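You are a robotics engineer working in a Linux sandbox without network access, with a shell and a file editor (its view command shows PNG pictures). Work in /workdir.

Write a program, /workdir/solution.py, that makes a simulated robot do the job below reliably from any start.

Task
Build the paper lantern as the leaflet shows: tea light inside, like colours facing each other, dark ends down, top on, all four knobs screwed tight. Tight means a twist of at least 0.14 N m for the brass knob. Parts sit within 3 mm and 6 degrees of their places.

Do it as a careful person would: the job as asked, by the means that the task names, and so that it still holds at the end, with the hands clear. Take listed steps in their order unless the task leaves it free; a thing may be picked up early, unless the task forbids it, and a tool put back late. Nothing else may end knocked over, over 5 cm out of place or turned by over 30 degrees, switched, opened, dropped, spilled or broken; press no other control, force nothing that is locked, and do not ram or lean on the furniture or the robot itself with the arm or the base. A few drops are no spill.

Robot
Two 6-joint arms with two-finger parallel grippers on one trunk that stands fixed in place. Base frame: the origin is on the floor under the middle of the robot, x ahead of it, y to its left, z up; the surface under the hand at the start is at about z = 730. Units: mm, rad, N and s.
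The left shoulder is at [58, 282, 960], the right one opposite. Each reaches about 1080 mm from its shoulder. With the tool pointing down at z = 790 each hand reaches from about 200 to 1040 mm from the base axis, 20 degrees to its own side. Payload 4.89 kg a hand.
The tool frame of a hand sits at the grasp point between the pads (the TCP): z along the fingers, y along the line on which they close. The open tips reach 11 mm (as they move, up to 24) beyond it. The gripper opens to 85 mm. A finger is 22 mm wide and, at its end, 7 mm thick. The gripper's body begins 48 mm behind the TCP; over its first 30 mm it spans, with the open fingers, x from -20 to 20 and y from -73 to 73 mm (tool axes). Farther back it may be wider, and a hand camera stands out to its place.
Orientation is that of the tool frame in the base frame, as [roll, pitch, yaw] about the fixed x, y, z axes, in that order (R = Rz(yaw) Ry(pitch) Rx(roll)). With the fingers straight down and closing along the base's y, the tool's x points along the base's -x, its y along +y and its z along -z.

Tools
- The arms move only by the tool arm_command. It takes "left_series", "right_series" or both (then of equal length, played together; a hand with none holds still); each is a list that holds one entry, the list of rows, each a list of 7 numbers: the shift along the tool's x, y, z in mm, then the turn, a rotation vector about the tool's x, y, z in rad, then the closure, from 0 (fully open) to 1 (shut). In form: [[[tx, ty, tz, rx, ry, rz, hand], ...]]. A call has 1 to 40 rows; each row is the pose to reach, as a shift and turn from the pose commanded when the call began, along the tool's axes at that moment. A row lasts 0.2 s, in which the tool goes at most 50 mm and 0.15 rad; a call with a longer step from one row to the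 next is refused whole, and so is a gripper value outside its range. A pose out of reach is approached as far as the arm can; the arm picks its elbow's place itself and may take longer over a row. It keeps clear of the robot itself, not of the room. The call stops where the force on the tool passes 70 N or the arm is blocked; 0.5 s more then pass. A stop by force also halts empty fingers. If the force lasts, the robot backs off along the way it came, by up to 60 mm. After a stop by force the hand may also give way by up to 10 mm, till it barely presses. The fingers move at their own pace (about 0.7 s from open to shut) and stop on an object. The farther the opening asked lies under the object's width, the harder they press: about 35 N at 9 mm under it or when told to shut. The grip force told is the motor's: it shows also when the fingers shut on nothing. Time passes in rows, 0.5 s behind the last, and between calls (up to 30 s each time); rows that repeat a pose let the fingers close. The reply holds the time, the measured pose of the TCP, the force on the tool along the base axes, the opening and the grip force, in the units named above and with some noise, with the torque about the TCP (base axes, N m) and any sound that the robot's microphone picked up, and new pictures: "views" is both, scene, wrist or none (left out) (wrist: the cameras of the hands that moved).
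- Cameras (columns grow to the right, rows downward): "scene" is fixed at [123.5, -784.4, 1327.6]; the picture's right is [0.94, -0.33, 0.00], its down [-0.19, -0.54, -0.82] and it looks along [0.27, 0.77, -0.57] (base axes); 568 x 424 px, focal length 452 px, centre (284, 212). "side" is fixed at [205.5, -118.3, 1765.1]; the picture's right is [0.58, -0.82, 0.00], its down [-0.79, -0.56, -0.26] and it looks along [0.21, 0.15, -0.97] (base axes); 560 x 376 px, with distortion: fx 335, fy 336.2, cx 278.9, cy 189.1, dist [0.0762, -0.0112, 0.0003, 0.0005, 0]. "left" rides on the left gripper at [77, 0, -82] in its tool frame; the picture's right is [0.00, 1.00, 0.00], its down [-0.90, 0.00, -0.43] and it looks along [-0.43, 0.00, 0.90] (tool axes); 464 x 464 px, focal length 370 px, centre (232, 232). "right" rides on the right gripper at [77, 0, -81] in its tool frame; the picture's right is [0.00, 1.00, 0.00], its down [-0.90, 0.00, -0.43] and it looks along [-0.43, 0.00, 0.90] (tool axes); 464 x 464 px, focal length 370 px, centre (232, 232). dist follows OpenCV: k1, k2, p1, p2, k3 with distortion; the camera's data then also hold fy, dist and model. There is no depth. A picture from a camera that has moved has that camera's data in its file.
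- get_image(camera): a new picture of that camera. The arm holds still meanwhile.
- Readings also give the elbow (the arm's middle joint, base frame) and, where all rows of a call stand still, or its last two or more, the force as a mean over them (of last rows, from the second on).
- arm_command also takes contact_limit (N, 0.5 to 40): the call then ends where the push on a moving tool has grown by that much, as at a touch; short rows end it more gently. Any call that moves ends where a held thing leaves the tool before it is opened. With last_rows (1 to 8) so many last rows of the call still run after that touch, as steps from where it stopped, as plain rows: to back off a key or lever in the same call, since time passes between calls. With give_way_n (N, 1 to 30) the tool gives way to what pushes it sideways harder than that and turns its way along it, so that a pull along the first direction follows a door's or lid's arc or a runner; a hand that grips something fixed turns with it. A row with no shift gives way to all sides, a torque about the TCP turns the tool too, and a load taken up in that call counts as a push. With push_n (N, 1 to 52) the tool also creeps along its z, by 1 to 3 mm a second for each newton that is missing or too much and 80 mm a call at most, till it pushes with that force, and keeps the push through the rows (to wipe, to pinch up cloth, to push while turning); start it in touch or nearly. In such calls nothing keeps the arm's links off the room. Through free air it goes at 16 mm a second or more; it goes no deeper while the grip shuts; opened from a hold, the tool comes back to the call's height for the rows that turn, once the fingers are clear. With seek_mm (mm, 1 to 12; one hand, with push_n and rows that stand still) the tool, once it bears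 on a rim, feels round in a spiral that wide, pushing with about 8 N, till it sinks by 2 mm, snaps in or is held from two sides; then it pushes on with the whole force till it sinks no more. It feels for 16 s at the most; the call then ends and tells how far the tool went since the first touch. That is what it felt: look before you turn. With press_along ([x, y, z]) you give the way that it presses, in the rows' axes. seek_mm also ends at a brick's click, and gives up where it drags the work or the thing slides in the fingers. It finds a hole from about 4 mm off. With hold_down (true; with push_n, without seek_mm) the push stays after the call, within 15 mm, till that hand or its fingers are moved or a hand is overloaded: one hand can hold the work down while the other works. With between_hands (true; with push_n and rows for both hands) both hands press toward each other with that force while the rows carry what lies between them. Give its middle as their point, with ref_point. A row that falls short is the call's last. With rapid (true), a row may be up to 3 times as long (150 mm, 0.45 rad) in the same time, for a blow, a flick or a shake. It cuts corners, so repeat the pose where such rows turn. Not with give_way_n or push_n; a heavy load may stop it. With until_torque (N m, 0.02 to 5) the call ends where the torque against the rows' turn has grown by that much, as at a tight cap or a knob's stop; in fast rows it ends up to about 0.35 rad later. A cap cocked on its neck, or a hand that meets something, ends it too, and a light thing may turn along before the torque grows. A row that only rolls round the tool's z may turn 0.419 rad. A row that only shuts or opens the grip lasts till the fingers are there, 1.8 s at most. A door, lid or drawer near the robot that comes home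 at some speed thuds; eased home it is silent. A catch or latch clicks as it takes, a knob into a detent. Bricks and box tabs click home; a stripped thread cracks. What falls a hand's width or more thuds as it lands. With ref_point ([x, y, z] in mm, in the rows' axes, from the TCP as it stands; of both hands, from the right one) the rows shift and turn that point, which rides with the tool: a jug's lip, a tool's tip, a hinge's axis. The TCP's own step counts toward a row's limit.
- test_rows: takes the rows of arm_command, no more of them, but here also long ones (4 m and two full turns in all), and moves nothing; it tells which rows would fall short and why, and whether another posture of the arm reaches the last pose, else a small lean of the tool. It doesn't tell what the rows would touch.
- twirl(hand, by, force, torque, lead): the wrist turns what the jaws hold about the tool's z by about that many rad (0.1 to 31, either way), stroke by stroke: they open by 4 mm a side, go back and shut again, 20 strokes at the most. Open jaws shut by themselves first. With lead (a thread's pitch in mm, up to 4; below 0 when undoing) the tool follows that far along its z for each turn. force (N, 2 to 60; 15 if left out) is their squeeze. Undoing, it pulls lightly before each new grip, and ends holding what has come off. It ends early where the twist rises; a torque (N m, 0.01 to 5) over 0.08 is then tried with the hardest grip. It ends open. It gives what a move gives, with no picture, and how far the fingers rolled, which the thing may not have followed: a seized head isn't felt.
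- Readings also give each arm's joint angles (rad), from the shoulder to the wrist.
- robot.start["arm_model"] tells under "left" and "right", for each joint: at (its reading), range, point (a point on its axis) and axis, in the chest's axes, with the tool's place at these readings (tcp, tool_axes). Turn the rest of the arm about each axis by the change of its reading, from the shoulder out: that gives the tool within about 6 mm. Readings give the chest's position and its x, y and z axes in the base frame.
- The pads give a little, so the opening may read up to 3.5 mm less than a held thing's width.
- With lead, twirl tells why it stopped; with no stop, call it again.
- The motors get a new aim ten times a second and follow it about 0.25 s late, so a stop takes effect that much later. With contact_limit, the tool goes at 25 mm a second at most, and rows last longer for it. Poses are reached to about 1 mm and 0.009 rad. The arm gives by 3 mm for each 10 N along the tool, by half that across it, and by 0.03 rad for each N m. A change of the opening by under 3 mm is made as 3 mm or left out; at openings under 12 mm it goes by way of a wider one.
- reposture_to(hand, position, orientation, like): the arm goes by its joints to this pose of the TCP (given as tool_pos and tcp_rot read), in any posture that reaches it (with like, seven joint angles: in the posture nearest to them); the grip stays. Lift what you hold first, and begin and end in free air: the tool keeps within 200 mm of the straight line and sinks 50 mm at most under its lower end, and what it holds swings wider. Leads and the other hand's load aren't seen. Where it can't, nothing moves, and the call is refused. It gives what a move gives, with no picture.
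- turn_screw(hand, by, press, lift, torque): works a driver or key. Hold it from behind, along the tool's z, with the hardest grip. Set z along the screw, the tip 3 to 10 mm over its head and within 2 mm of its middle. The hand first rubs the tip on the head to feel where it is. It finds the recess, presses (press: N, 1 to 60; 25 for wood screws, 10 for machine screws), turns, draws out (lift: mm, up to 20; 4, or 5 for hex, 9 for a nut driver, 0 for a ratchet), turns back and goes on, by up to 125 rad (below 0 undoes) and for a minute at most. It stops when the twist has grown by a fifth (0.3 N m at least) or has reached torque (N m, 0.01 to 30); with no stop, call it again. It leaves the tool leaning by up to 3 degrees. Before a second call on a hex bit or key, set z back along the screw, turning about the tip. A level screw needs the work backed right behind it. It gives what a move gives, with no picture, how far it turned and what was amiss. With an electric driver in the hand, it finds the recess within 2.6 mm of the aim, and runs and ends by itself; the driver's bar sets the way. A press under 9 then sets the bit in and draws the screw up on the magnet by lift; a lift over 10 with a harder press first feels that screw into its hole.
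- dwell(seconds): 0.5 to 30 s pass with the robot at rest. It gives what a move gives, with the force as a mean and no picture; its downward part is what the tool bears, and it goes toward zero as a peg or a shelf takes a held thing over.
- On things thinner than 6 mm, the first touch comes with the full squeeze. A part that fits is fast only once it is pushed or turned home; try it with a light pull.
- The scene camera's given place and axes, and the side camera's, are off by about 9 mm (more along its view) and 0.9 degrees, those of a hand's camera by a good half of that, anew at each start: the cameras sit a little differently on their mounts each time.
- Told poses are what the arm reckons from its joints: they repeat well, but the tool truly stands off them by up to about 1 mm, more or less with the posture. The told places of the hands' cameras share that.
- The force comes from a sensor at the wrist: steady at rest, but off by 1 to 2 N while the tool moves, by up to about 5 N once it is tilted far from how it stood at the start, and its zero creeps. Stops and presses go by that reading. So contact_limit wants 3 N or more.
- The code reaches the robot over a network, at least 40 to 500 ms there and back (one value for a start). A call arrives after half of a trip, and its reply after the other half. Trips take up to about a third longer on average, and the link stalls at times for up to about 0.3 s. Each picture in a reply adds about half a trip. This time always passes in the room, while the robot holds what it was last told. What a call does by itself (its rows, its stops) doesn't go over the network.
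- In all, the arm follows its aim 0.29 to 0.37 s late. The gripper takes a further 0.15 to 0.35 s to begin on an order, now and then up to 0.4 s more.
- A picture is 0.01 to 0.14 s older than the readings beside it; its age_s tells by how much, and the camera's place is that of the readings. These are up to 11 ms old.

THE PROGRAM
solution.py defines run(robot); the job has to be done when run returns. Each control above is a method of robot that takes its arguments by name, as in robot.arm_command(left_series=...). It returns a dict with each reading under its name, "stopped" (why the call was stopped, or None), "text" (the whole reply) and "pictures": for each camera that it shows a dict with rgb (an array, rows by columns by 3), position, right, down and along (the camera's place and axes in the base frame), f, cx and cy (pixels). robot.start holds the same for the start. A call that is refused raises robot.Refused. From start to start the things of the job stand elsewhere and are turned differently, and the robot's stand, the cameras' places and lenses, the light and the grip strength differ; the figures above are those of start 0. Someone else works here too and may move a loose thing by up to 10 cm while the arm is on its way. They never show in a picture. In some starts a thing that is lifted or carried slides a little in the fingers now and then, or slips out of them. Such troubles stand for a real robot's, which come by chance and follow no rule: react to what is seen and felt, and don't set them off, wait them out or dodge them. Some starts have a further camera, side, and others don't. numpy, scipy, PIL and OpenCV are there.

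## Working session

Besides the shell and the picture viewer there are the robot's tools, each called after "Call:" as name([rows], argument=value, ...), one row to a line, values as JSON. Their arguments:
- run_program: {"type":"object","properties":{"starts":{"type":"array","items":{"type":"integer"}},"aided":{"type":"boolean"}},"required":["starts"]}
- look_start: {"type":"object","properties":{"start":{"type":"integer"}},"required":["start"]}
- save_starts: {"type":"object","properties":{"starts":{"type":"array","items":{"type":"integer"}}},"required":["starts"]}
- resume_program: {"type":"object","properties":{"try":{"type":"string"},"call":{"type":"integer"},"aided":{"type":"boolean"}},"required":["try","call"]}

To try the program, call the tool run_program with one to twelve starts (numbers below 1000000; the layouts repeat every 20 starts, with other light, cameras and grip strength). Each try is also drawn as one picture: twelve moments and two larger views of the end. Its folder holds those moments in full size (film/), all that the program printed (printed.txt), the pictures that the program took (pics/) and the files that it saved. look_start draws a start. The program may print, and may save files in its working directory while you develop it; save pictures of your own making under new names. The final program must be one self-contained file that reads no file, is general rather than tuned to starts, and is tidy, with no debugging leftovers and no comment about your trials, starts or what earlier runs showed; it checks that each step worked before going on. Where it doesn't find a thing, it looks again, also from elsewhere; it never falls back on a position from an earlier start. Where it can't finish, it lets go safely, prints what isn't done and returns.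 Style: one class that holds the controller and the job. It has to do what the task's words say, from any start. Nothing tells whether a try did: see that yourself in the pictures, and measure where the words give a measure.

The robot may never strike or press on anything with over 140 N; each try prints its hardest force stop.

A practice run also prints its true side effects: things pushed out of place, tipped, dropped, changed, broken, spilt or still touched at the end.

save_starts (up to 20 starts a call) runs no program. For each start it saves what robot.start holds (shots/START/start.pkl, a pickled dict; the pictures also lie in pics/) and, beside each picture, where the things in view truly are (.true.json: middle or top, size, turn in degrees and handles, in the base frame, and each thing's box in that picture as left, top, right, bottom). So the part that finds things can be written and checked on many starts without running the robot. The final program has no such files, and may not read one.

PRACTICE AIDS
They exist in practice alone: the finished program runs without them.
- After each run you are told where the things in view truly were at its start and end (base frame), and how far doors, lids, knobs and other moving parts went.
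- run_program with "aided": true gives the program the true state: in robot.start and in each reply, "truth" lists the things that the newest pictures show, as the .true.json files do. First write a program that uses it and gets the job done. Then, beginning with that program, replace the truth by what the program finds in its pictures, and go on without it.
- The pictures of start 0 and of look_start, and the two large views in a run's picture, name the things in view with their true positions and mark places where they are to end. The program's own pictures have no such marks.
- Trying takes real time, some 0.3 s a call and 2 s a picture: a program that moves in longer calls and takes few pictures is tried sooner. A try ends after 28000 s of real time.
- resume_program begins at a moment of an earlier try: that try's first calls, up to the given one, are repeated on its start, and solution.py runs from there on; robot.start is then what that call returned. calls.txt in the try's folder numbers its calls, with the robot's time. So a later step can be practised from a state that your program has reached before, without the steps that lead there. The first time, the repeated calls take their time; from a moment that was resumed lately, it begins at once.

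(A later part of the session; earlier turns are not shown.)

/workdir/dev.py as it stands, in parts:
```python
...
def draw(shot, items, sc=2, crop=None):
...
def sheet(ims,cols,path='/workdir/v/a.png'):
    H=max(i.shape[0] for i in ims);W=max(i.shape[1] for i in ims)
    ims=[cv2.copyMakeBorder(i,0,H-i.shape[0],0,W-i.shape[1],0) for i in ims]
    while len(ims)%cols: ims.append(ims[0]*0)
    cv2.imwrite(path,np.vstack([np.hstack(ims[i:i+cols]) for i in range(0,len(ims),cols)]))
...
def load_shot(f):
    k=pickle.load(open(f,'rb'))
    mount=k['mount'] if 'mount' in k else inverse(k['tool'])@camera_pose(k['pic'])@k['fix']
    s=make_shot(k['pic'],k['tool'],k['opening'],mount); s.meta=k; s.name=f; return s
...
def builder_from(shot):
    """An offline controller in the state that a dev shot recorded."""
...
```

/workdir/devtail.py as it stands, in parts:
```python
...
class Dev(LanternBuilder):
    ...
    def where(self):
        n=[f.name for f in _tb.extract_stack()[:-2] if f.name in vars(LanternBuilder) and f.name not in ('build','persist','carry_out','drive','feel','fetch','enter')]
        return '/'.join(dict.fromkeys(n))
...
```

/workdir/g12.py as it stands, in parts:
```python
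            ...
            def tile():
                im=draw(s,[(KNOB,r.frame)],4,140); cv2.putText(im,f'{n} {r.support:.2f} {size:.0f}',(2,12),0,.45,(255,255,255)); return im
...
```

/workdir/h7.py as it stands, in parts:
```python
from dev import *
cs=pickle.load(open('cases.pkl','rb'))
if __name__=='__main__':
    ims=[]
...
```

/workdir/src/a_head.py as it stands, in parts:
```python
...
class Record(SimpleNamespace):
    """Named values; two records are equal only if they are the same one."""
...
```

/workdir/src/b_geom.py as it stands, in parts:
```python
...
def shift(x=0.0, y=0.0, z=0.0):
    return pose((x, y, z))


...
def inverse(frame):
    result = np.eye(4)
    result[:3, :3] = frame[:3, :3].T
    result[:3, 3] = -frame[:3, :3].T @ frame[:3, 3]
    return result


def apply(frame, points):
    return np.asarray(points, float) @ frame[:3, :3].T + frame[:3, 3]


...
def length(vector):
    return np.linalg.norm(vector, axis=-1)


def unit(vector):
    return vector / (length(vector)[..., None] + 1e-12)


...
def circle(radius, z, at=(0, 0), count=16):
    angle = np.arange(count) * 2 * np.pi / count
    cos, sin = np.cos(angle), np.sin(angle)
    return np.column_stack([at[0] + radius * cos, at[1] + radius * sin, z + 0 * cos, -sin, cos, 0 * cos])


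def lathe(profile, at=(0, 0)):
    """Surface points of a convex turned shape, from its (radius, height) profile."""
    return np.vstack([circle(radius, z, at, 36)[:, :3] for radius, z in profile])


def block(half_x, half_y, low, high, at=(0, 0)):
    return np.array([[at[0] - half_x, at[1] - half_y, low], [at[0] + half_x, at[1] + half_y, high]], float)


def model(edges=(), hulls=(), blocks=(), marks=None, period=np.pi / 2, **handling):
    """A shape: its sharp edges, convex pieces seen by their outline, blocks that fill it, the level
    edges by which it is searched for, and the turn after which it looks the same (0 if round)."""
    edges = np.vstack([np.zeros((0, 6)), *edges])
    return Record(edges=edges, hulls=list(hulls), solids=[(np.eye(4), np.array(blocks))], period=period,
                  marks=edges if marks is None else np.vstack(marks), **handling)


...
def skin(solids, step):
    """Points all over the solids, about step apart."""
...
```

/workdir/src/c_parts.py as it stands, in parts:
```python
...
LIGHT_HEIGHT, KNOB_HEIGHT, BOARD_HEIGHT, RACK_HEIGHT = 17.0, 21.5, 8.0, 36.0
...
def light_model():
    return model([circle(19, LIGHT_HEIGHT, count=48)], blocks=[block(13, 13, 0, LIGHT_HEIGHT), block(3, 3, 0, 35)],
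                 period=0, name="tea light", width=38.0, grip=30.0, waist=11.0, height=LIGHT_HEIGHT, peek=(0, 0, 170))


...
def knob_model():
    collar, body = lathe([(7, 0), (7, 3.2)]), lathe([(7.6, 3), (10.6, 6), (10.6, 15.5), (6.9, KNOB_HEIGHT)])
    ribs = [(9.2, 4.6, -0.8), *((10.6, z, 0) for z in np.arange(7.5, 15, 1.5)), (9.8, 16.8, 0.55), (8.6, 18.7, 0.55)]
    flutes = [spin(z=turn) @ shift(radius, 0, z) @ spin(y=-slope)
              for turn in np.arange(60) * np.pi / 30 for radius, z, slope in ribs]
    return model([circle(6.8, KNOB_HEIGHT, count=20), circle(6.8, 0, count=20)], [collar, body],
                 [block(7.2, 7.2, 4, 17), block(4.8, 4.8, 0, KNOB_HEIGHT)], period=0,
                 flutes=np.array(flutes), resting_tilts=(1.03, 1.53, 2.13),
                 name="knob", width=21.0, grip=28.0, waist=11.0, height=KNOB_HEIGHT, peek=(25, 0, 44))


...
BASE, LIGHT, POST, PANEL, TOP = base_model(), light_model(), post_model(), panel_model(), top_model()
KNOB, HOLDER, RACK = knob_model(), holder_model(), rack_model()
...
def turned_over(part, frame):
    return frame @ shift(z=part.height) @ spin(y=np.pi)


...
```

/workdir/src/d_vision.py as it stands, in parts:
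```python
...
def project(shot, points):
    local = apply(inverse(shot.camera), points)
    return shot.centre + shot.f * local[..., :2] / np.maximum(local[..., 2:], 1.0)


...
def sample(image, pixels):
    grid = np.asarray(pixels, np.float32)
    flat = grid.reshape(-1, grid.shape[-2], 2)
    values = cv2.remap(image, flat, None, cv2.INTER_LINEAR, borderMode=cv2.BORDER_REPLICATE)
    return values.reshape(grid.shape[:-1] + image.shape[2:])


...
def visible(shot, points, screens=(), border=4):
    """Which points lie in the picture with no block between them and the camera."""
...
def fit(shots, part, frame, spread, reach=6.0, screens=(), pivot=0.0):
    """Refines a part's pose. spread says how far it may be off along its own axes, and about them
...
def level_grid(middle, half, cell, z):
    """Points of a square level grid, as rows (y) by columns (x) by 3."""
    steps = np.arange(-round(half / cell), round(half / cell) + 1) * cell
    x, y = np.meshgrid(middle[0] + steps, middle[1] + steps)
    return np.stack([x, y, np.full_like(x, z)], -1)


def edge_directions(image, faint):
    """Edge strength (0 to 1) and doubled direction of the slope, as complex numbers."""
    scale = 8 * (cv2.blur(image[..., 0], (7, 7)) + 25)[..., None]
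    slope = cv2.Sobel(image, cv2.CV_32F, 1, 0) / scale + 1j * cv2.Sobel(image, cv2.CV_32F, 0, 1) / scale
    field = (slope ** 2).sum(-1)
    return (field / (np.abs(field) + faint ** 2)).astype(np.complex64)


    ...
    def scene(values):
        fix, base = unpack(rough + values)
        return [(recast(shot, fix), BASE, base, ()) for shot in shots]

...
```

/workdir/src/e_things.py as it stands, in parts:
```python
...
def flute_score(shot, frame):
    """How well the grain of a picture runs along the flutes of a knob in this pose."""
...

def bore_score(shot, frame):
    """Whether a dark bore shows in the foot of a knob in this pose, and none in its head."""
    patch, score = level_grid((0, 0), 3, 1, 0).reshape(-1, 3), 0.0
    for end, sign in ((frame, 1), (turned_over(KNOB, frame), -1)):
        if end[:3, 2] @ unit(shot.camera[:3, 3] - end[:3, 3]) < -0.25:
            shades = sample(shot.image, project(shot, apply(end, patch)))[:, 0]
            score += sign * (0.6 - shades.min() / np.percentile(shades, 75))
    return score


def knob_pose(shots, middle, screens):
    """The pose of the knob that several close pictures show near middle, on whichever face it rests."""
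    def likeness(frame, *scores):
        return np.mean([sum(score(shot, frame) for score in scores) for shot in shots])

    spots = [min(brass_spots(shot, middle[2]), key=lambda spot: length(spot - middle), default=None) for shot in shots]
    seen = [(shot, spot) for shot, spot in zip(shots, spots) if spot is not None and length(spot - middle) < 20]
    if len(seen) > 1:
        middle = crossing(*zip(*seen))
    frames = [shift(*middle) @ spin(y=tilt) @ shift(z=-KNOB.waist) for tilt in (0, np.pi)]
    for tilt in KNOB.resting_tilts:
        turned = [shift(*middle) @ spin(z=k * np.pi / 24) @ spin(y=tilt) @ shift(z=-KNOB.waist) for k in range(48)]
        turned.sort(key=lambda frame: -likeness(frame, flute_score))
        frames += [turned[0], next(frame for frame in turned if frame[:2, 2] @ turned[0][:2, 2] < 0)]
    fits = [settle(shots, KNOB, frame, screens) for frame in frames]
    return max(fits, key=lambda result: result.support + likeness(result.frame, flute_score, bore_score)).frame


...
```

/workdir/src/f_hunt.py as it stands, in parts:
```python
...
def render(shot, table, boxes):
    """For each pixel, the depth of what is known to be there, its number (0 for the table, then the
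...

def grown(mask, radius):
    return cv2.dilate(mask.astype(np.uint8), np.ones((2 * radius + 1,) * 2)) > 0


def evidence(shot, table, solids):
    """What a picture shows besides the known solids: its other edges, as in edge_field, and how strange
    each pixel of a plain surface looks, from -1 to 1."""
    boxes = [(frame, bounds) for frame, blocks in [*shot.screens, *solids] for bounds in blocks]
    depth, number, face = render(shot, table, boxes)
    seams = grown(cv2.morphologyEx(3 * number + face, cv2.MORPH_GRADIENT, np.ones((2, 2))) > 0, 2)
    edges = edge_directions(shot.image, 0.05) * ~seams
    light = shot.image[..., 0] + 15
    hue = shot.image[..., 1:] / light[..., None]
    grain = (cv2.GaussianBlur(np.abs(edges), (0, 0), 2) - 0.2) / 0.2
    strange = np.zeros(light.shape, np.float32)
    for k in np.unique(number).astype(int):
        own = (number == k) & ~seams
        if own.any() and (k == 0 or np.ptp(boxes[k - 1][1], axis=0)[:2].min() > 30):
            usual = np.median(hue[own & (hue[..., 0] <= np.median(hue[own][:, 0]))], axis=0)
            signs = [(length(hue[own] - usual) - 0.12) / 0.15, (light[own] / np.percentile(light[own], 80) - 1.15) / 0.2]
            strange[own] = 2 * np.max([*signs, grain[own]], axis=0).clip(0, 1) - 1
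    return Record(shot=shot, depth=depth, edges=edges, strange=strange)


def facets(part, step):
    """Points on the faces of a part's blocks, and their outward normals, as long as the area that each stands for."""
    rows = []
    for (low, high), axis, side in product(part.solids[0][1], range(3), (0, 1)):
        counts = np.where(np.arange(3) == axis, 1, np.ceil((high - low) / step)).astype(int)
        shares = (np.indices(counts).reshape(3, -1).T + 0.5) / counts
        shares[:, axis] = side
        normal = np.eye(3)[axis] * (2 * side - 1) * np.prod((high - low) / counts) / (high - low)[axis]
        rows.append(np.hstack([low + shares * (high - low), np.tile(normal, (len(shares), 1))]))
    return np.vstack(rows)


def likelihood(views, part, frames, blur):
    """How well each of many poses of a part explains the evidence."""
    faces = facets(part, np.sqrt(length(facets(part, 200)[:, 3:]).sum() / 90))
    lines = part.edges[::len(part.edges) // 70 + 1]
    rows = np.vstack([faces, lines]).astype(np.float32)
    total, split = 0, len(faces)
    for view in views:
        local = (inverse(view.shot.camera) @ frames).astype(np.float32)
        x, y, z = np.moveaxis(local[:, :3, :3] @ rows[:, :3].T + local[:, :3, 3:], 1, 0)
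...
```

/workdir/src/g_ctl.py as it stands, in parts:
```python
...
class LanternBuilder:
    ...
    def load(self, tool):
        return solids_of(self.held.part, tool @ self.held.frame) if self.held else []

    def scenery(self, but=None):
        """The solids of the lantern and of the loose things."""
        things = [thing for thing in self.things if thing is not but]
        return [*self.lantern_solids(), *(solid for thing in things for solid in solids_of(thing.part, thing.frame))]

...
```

View /workdir/v/a.png

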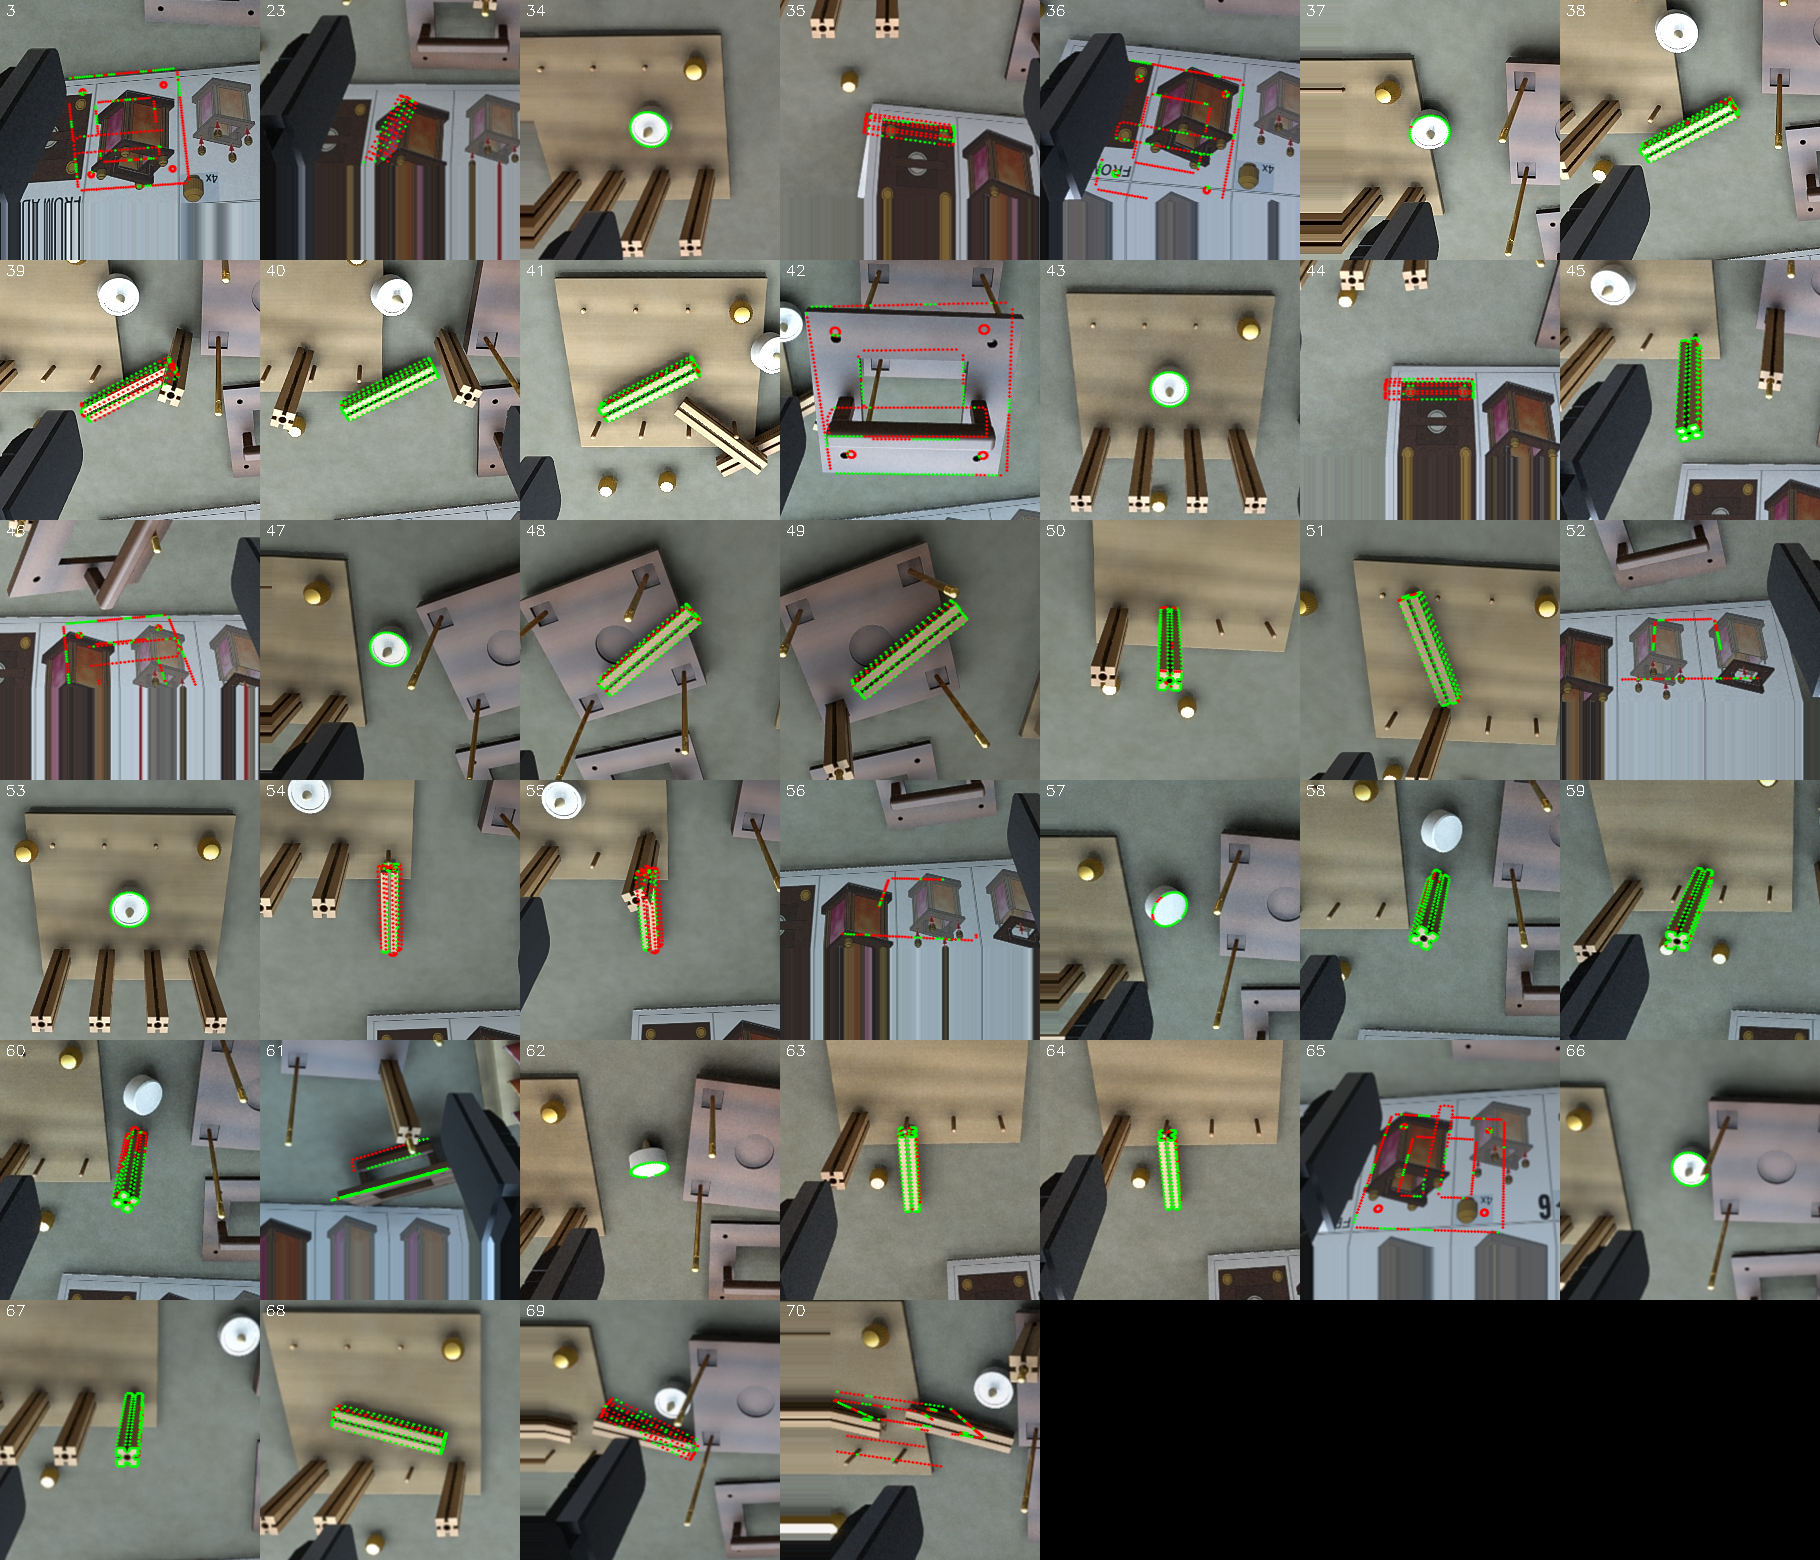

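```bash
cd /workdir && python3 - <<'E'
p='/workdir/src/f_hunt.py'; s=open(p).read()
s=s[:s.index('def evidence(')]+'''def evidence(shot, table, solids):
    """What a picture shows besides the known solids: its other edges, and how strange each pixel of a
    plain surface looks, from -1 to 1."""
    boxes = [(frame, bounds) for frame, blocks in [*shot.screens, *solids] for bounds in blocks]
    depth, number, face = render(shot, table, boxes)
    seams = cv2.morphologyEx(3 * number + face, cv2.MORPH_GRADIENT, np.ones((6, 6))) > 0
    edges = edge_directions(shot.image, 0.05) * ~seams
    light = shot.image[..., 0] + 15
    hue = shot.image[..., 1:] / light[..., None]
    grain = cv2.GaussianBlur(np.abs(edges), (0, 0), 2)
    strange = np.zeros(light.shape)
    for k in np.unique(number).astype(int):
        own = (number == k) & ~seams
        if own.any() and (k == 0 or 30 < np.ptp(boxes[k - 1][1], axis=0)[:2].min() < 300):
            usual = np.median(hue[own & (hue[..., 0] <= np.median(hue[own][:, 0]))], axis=0)
            signs = [(length(hue[own] - usual) - 0.12) / 0.15, (grain[own] - 0.2) / 0.2,
                     (light[own] / np.percentile(light[own], 80) - 1.15) / 0.2]
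            strange[own] = 2 * np.max(signs, axis=0).clip(0, 1) - 1
    return Record(shot=shot, depth=np.float32(depth), maps=np.float32(np.dstack([strange, edges.real, edges.imag])))


def read_off(view, maps, local):
    """The maps' values at points in the camera's frame; zero where a known thing hides them."""
    pixels = np.float32(view.shot.centre + view.shot.f * local[..., :2] / local[..., 2:])
    values = cv2.remap(np.dstack([maps, view.depth]), pixels, None, cv2.INTER_NEAREST)
    return np.moveaxis(values[..., :3], 2, 0) * (local[..., 2] < values[..., 3] + 3)


def facets(part, count=90):
    """About count points on a part's blocks, with outward normals as long as each one's share of the surface."""
    sizes = np.ptp(part.solids[0][1], axis=1)
    area, rows = 2 * np.sum(sizes * np.roll(sizes, 1, axis=1)), []
    for (low, high), axis, side in product(part.solids[0][1], range(3), (0, 1)):
        counts = np.where(np.arange(3) == axis, 1, np.ceil((high - low) * np.sqrt(count / area))).astype(int)
        shares = (np.indices(counts).reshape(3, -1).T + 0.5) / counts
        shares[:, axis] = side
        normal = np.eye(3)[axis] * (2 * side - 1) * np.prod((high - low) / counts) / (high - low)[axis] / area
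        rows.append(np.hstack([low + shares * (high - low), np.tile(normal, (len(shares), 1))]))
    return np.vstack(rows)


def likelihood(views, part, frames, blur):
    """How well each of many poses of a part covers what is strange and runs along the other edges."""
    faces = facets(part)
    rows = np.float32(np.vstack([faces, part.edges[::len(part.edges) // 70 + 1]]))
    total = 0
    for view in views:
        local = np.float32(inverse(view.shot.camera) @ frames)[:, :3].swapaxes(1, 2)
        points, ways = rows[:, :3] @ local[:, :3] + local[:, 3:], rows[:, 3:] @ local[:, :3]
        strange, real, imaginary = read_off(view, cv2.GaussianBlur(view.maps, (0, 0), blur), points)
        facing = np.maximum(-np.einsum("nki,nki->nk", ways, points) / points[..., 2], 0)
        u, v = (ways[..., k] - points[..., k] * ways[..., 2] / points[..., 2] for k in (0, 1))
        along = (real * (v * v - u * u) - imaginary * 2 * u * v) / (u * u + v * v + 1e-3)
        total += 4 * (facing * strange)[:, :len(faces)].sum(1) + np.hypot(1, blur / 1.5) * along[:, len(faces):].mean(1)
    return total / len(views)


def likely_poses(views, part, table, near, radius):
    """Unlike poses in which a part may lie near a place, the likeliest first: a swarm climbs the likelihood."""
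    random, middle = np.random.default_rng(0), shift(z=part.height / 2)
    corners = apply(inverse(middle), skin(part.solids, 200))
    levers = np.array([length(np.delete(corners, k, axis=1)).max() for k in range(3)])

    def stirred(frames, size):
        steps = random.normal(0, size, (len(frames), 6)) * (random.random((len(frames), 6)) < 0.6)
        frames = frames.copy()
        frames[:, :3, :3] = frames[:, :3, :3] @ Rotation.from_rotvec(steps[:, 3:] / levers).as_matrix()
        frames[:, :3, 3] += steps[:, :3]
        frames[:, 2, 3] = np.maximum(frames[:, 2, 3], table - np.min(frames[:, 2, :3] @ corners.T, axis=1))
        return frames

    def unlike(frames, scores, cell, count):
        order = np.argsort(-scores)
        cells = np.round(np.hstack([frames[order, :3, 3], np.abs(frames[order, :3, 2]) * 36]) / cell)
        return order[np.sort(np.unique(cells, axis=0, return_index=True)[1])[:count]]

    grid = np.vstack([level_grid(near, radius, 8, table + z) for z in range(4, 190, 8)])
    odds = np.exp(8 * np.mean([read_off(view, cv2.blur(view.maps, (9, 9)), apply(inverse(view.shot.camera), grid))[0]
                               for view in views], axis=0)).ravel()
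    frames = np.tile(np.eye(4), (12000, 1, 1))
    frames[:, :3, 3] = random.choice(grid.reshape(-1, 3), len(frames), p=odds / odds.sum())
    frames[:, :3, :3] = Rotation.from_quat(random.normal(size=(len(frames), 4))).as_matrix()
    frames = stirred(frames, levers.max() / 4)
    for blur, count, rounds in ((6, 1500, 15), (4, 600, 20), (2.5, 250, 30), (1.2, 100, 40)):
        scores = likelihood(views, part, frames @ inverse(middle), blur)
        kept = unlike(frames, scores, 12, count)
        frames, scores = frames[kept], scores[kept]
        for _ in range(rounds):
            tried = stirred(frames, 1.3 * blur)
            rated = likelihood(views, part, tried @ inverse(middle), blur)
            frames[rated > scores], scores = tried[rated > scores], np.maximum(rated, scores)
    return frames[unlike(frames, scores, 6, 10)] @ inverse(middle)


def paleness(shot, frame, screens):
    """How much paler a panel is at its head than at its foot, and how many points tell it."""
    side = 1.3 * np.sign(apply(inverse(frame), shot.camera[:3, 3])[1])
    face = np.array([(x, side, z) for x in range(-38, 39, 4) for z in range(6, 99, 4)])
    face = face[visible(shot, apply(frame, face), screens)]
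    if len(face) < 20:
        return 0.0
    red, green, _ = sample(shot.rgb, project(shot, apply(frame, face))).T
    facing = abs(frame[:3, 1] @ unit(shot.camera[:3, 3] - frame[:3, 3]))
    return facing * np.sum((face[:, 2] - face[:, 2].mean()) * green / (red + 1)) / 1000


def head_first(shots, part, frame, screens):
    """The pose or the one turned over, whichever puts the part's head where the pictures show it."""
    def signs(frame):
        if part is PANEL:
            return sum(paleness(shot, frame, screens) for shot in shots)
        return -sum(dark_foot(shot, part, frame) for shot in shots) if part is LIGHT else frame[2, 2]

    return frame if part is TOP else max(frame, turned_over(part, frame), key=signs)


def find_fallen(shots, part, table, near, radius, solids):
    """The fit of a part that lies anyhow among the known solids."""
    views = [evidence(shot, table, solids) for shot in shots]
    fits = [fit(shots, part, frame, [3, 3, 3, 0.06, 0.06, 0.15 * (part.period > 0)], 8, solids, part.height / 2)
            for frame in likely_poses(views, part, table, near, radius)]
    scores = likelihood(views, part, np.array([result.frame for result in fits]), 1.2)
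    best = fits[np.argmax(scores + [2 * result.support for result in fits])]
    best.frame, best.score = head_first(shots, part, best.frame, solids), scores.max()
    return best
'''
s=s.replace('''def grown(mask, radius):
    return cv2.dilate(mask.astype(np.uint8), np.ones((2 * radius + 1,) * 2)) > 0


''','')
open(p,'w').write(s)
p='/workdir/src/e_things.py'; s=open(p).read()
old=s[s.index('def bore_score('):s.index('def knob_pose(')]
s=s.replace(old,'''def dark_foot(shot, part, frame):
    """How much more the middle of a part's foot shows something dark than that of its head: a bore, a flame."""
    patch, score = level_grid((0, 0), part.width / 7, 1, 0).reshape(-1, 3), 0.0
    for end, sign in ((frame, 1), (turned_over(part, frame), -1)):
        if end[:3, 2] @ unit(shot.camera[:3, 3] - end[:3, 3]) < -0.25:
            shades = sample(shot.image, project(shot, apply(end, patch)))[:, 0]
            score += sign * (part.shade - shades.min() / np.percentile(shades, 75))
    return score


''')
s=s.replace('''    def likeness(frame, *scores):
        return np.mean([sum(score(shot, frame) for score in scores) for shot in shots])
''','''    def likeness(frame, bore=0):
        return np.mean([flute_score(shot, frame) + bore * dark_foot(shot, KNOB, frame) for shot in shots])
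''').replace('-likeness(frame, flute_score))','-likeness(frame))').replace('likeness(result.frame, flute_score, bore_score)','likeness(result.frame, 1)')
open(p,'w').write(s)
p='/workdir/src/c_parts.py'; s=open(p).read()
s=s.replace('''    return model([circle(19, LIGHT_HEIGHT, count=48)], blocks=[block(13, 13, 0, LIGHT_HEIGHT), block(3, 3, 0, 35)],
                 period=0, name''','''    blocks = [block(17, 8, 0, LIGHT_HEIGHT), block(8, 17, 0, LIGHT_HEIGHT), block(13, 13, 0, LIGHT_HEIGHT), block(3, 3, 0, 35)]
    return model([circle(19, LIGHT_HEIGHT, count=48)], [lathe([(19, 0), (19, LIGHT_HEIGHT)])], blocks, period=0, shade=0.8,
                 name''').replace('resting_tilts=(1.03, 1.53, 2.13),','resting_tilts=(1.03, 1.53, 2.13), shade=0.6,')
open(p,'w').write(s)
E
cat > h8.py <<'E'
from dev import *
from multiprocessing import Pool
cs=pickle.load(open('cases.pkl','rb'))
P={p.name:p for p in (LIGHT,POST,PANEL,TOP,KNOB)}
def one(i):
    cv2.setNumThreads(1)
    name,fs=cs[i]; shots=[load_shot(f) for f in fs]; b=builder_from(shots[0]); part=P[name]; t=time.time()
    x=b.lantern[0,3]; T=b.arm.table
    solids=b.scenery()+[(shift(),np.array([block(500,900,T,T+400,(x+275+500,0)),block(500,900,T-5,T+1,(x-185-500,0))]))]
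    r=find_fallen(shots,part,T,b.lost,200,solids)
    truth=[x for s in shots for x in s.meta['truth'] or [] if name in x['name'] and 'holder' not in x['name']]
    m=apply(r.frame,(0,0,18 if part is LIGHT else part.height/2)); tr=min(truth,key=lambda x:length(np.array(x['centre'])-m)) if truth else None
    ex=[round(float(paleness(s,r.frame,solids)),2) for s in shots] if part is PANEL else [round(float(dark_foot(s,part,r.frame)),2) for s in shots] if part is LIGHT else ''
    txt=f"{i} {name} sc {r.score:.2f} sup {r.support:.2f} n {r.count:.0f} err {length(m-tr['centre']) if tr else -1:.0f} tilt {np.degrees(np.arccos(r.frame[2,2])):.0f}/{tr and tr['tilt']} {ex}"
    im=cv2.resize(draw(shots[0],[(part,r.frame,b.scenery())],1,260),(200,200)); cv2.putText(im,str(i),(5,15),0,0.5,(255,255,255),1)
    return txt,im,(i,r.frame,r.support),time.time()-t
if __name__=='__main__':
    idx=[i for i,c in enumerate(cs) if c[0] in sys.argv[1].split(',') or str(i) in sys.argv[1].split(',')]
    res=Pool(2).map(one,idx); pickle.dump([r[2] for r in res],open('hunted.pkl','wb'))
    print('\n'.join(r[0] for r in res),np.mean([r[3] for r in res])); sheet([r[1] for r in res],8)
E
OMP_NUM_THREADS=1 python3 h8.py "tea light,top,23,35,39,44,50,54,55,60,69"; OMP_NUM_THREADS=1 python3 h8.py panel
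```

```text
3 top sc 0.80 sup 0.78 n 1086 err 1 tilt 0/0 
23 post sc 0.61 sup 0.86 n 671 err 1 tilt 0/0 
34 tea light sc 2.04 sup 0.94 n 290 err 1 tilt 0/0 [-0.28, -0.19, -0.35, -0.28]
35 post sc 1.12 sup 0.97 n 776 err 1 tilt 0/0 
36 top sc 0.71 sup 0.41 n 566 err 9 tilt 0/0 
37 tea light sc 1.18 sup 0.92 n 261 err 2 tilt 23/21 [-0.29, -0.24, 0.0, -0.34]
39 post sc 1.46 sup 0.80 n 624 err 2 tilt 83/83 
42 top sc 0.47 sup 0.44 n 477 err 192 tilt 85/0 
43 tea light sc 1.99 sup 0.94 n 287 err 1 tilt 0/0 [-0.29, -0.1, -0.34, -0.3]
44 post sc 0.99 sup 0.94 n 749 err 1 tilt 0/0 
46 top sc 0.65 sup 0.87 n 1202 err 1 tilt 27/27 
47 tea light sc 1.78 sup 0.95 n 290 err 1 tilt 1/0 [-0.33, -0.25, -0.29, -0.52]
50 post sc 0.98 sup 0.98 n 782 err 1 tilt 0/0 
52 top sc 0.61 sup 0.57 n 763 err 3 tilt 2/0 
53 tea light sc 2.00 sup 0.95 n 291 err 0 tilt 1/0 [-0.29, -0.12, -0.32, -0.35]
54 post sc 1.18 sup 0.91 n 661 err 1 tilt 85/95 
55 post sc 1.41 sup 0.81 n 607 err 1 tilt 85/95 
56 top sc 0.59 sup 0.90 n 1214 err 1 tilt 0/0 
57 tea light sc 1.79 sup 0.90 n 276 err 1 tilt 135/135 [-0.16, -0.16, -0.16, -0.17]
60 post sc 1.31 sup 0.93 n 737 err 1 tilt 0/0 
61 top sc 0.61 sup 0.54 n 470 err 10 tilt 140/148 
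62 tea light sc 1.32 sup 0.93 n 245 err 1 tilt 138/135 [-0.19, -0.19, -0.19, 0.0]
65 top sc 0.73 sup 0.80 n 1110 err 0 tilt 0/0 
66 tea light sc 1.81 sup 0.94 n 267 err 2 tilt 2/0 [-0.31, -0.22, -0.36, -0.31]
69 post sc 1.38 sup 0.42 n 286 err 8 tilt 90/85 
70 top sc 0.54 sup 0.36 n 260 err 227 tilt 125/0  6.543194477374737
0 panel sc 1.49 sup 0.85 n 519 err 2 tilt 83/83 [0.77, 1.34, 0.8, 0.56]
1 panel sc 1.14 sup 0.87 n 424 err 1 tilt 83/84 [0.75, 1.28, 0.7, 0.0]
2 panel sc 1.73 sup 0.79 n 509 err 1 tilt 112/112 [1.05, 1.39, 0.65, 0.79]
6 panel sc 1.32 sup 0.91 n 608 err 1 tilt 31/31 [1.2, 0.32, 1.06, 0.96]
7 panel sc 2.51 sup 0.87 n 521 err 1 tilt 90/90 [1.18, 1.27, 0.94, 1.09]
8 panel sc 2.13 sup 0.80 n 565 err 1 tilt 83/83 [1.79, 2.11, 1.35, 1.42]
9 panel sc 1.78 sup 0.88 n 482 err 1 tilt 83/83 [0.1, 1.52, 0.54, 2.0]
10 panel sc 2.23 sup 0.75 n 468 err 1 tilt 80/81 [1.76, 1.43, 1.92, 1.77]
15 panel sc 2.31 sup 0.92 n 573 err 1 tilt 90/90 [0.95, 1.28, 0.61, 1.26]
16 panel sc 1.18 sup 0.93 n 508 err 1 tilt 11/11 [0.47, 0.14, 0.8, 0.39]
20 panel sc 1.39 sup 0.90 n 585 err 1 tilt 29/29 [1.17, 0.27, 1.01, 0.5]
21 panel sc 1.87 sup 0.92 n 561 err 2 tilt 63/63 [1.67, 1.7, 1.72, 0.38]
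22 panel sc 2.39 sup 0.92 n 592 err 2 tilt 90/90 [1.25, 0.89, 1.39, 0.99]
24 panel sc 1.19 sup 0.87 n 534 err 1 tilt 31/31 [1.06, 0.51, 0.45, 0.8]
25 panel sc 2.55 sup 0.94 n 600 err 1 tilt 102/102 [1.19, 1.18, 0.99, 0.98]
26 panel sc 0.81 sup 0.96 n 375 err 4 tilt 0/0 [0.43, 0.55, 0.19, 0.8]
27 panel sc 1.62 sup 0.90 n 521 err 1 tilt 55/55 [1.36, 1.67, 0.69, 1.36]
31 panel sc 1.36 sup 0.78 n 487 err 0 tilt 57/58 [1.05, 1.53, 1.24, 0.26]
32 panel sc 1.31 sup 0.47 n 312 err 12 tilt 88/62 [0.21, 0.25, 0.27, 0.24]
33 panel sc 1.19 sup 0.51 n 279 err 12 tilt 86/62 [0.19, 0.12, -0.07, 0.29] 5.7749040722846985
```

```bash
cd /workdir && python3 - <<'E'
import json,glob
import numpy as np
for s in range(20):
    o={}
    for f in glob.glob(f'/workdir/shots/{s}/**/*.true.json',recursive=True):
        d=json.load(open(f)); d=d if isinstance(d,list) else d.get('things',d)
        for t in d: o[t['name']]=t
    b=o['lantern base']['centre']; r=[o[k]['centre'] for k in o if 'paper' in k]
    print(s,b[:2],'top',round(o['lantern top']['centre'][0]-b[0]) if 'lantern top' in o else '',[(k[:14],np.round(t.get('centre',[0,0])).astype(int).tolist(),np.round(t.get('size',[0])).astype(int).tolist()) for k,t in o.items() if not any(w in k for w in ('base','top','panel','post','knob','light'))])
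E
python3 - <<'E'
import cv2,glob,numpy as np
ims=[cv2.imread(glob.glob(f'/workdir/shots/{s}/**/*scene.png',recursive=True)[0]) for s in (0,5,7,12,14,17)]
ims=[cv2.resize(i,(568,424)) for i in ims]
cv2.imwrite('/workdir/v/a.png',np.vstack([np.hstack(ims[:3]),np.hstack(ims[3:])]))
E
```

```text
0 [368.0, -22.0] top 178 []
1 [435.0, -3.0] top 167 [('lantern leafle', [790, 11, 863], [420, 193, 265])]
2 [428.0, -4.0] top 189 [('orange t-shirt', [651, 603, 766], [0])]
3 [469.0, -65.0] top 196 []
4 [463.0, 75.0] top 183 []
5 [519.0, -44.0] top 181 []
6 [383.0, -64.0] top 179 []
7 [519.0, 1.0] top 181 []
8 [433.0, 32.0] top 167 []
9 [422.0, 15.0] top 167 []
10 [482.0, -7.0] top 160 []
11 [366.0, 78.0] top 178 [('lantern leafle', [767, 75, 863], [420, 193, 265])]
12 [529.0, -9.0] top 185 []
13 [573.0, 49.0] top 183 []
14 [476.0, 81.0] top 194 []
15 [414.0, 61.0] top 176 []
16 [362.0, 137.0] top 188 []
17 [419.0, 143.0] top 170 []
18 [423.0, -9.0] top 193 []
19 [474.0, 63.0] top 187 []
```

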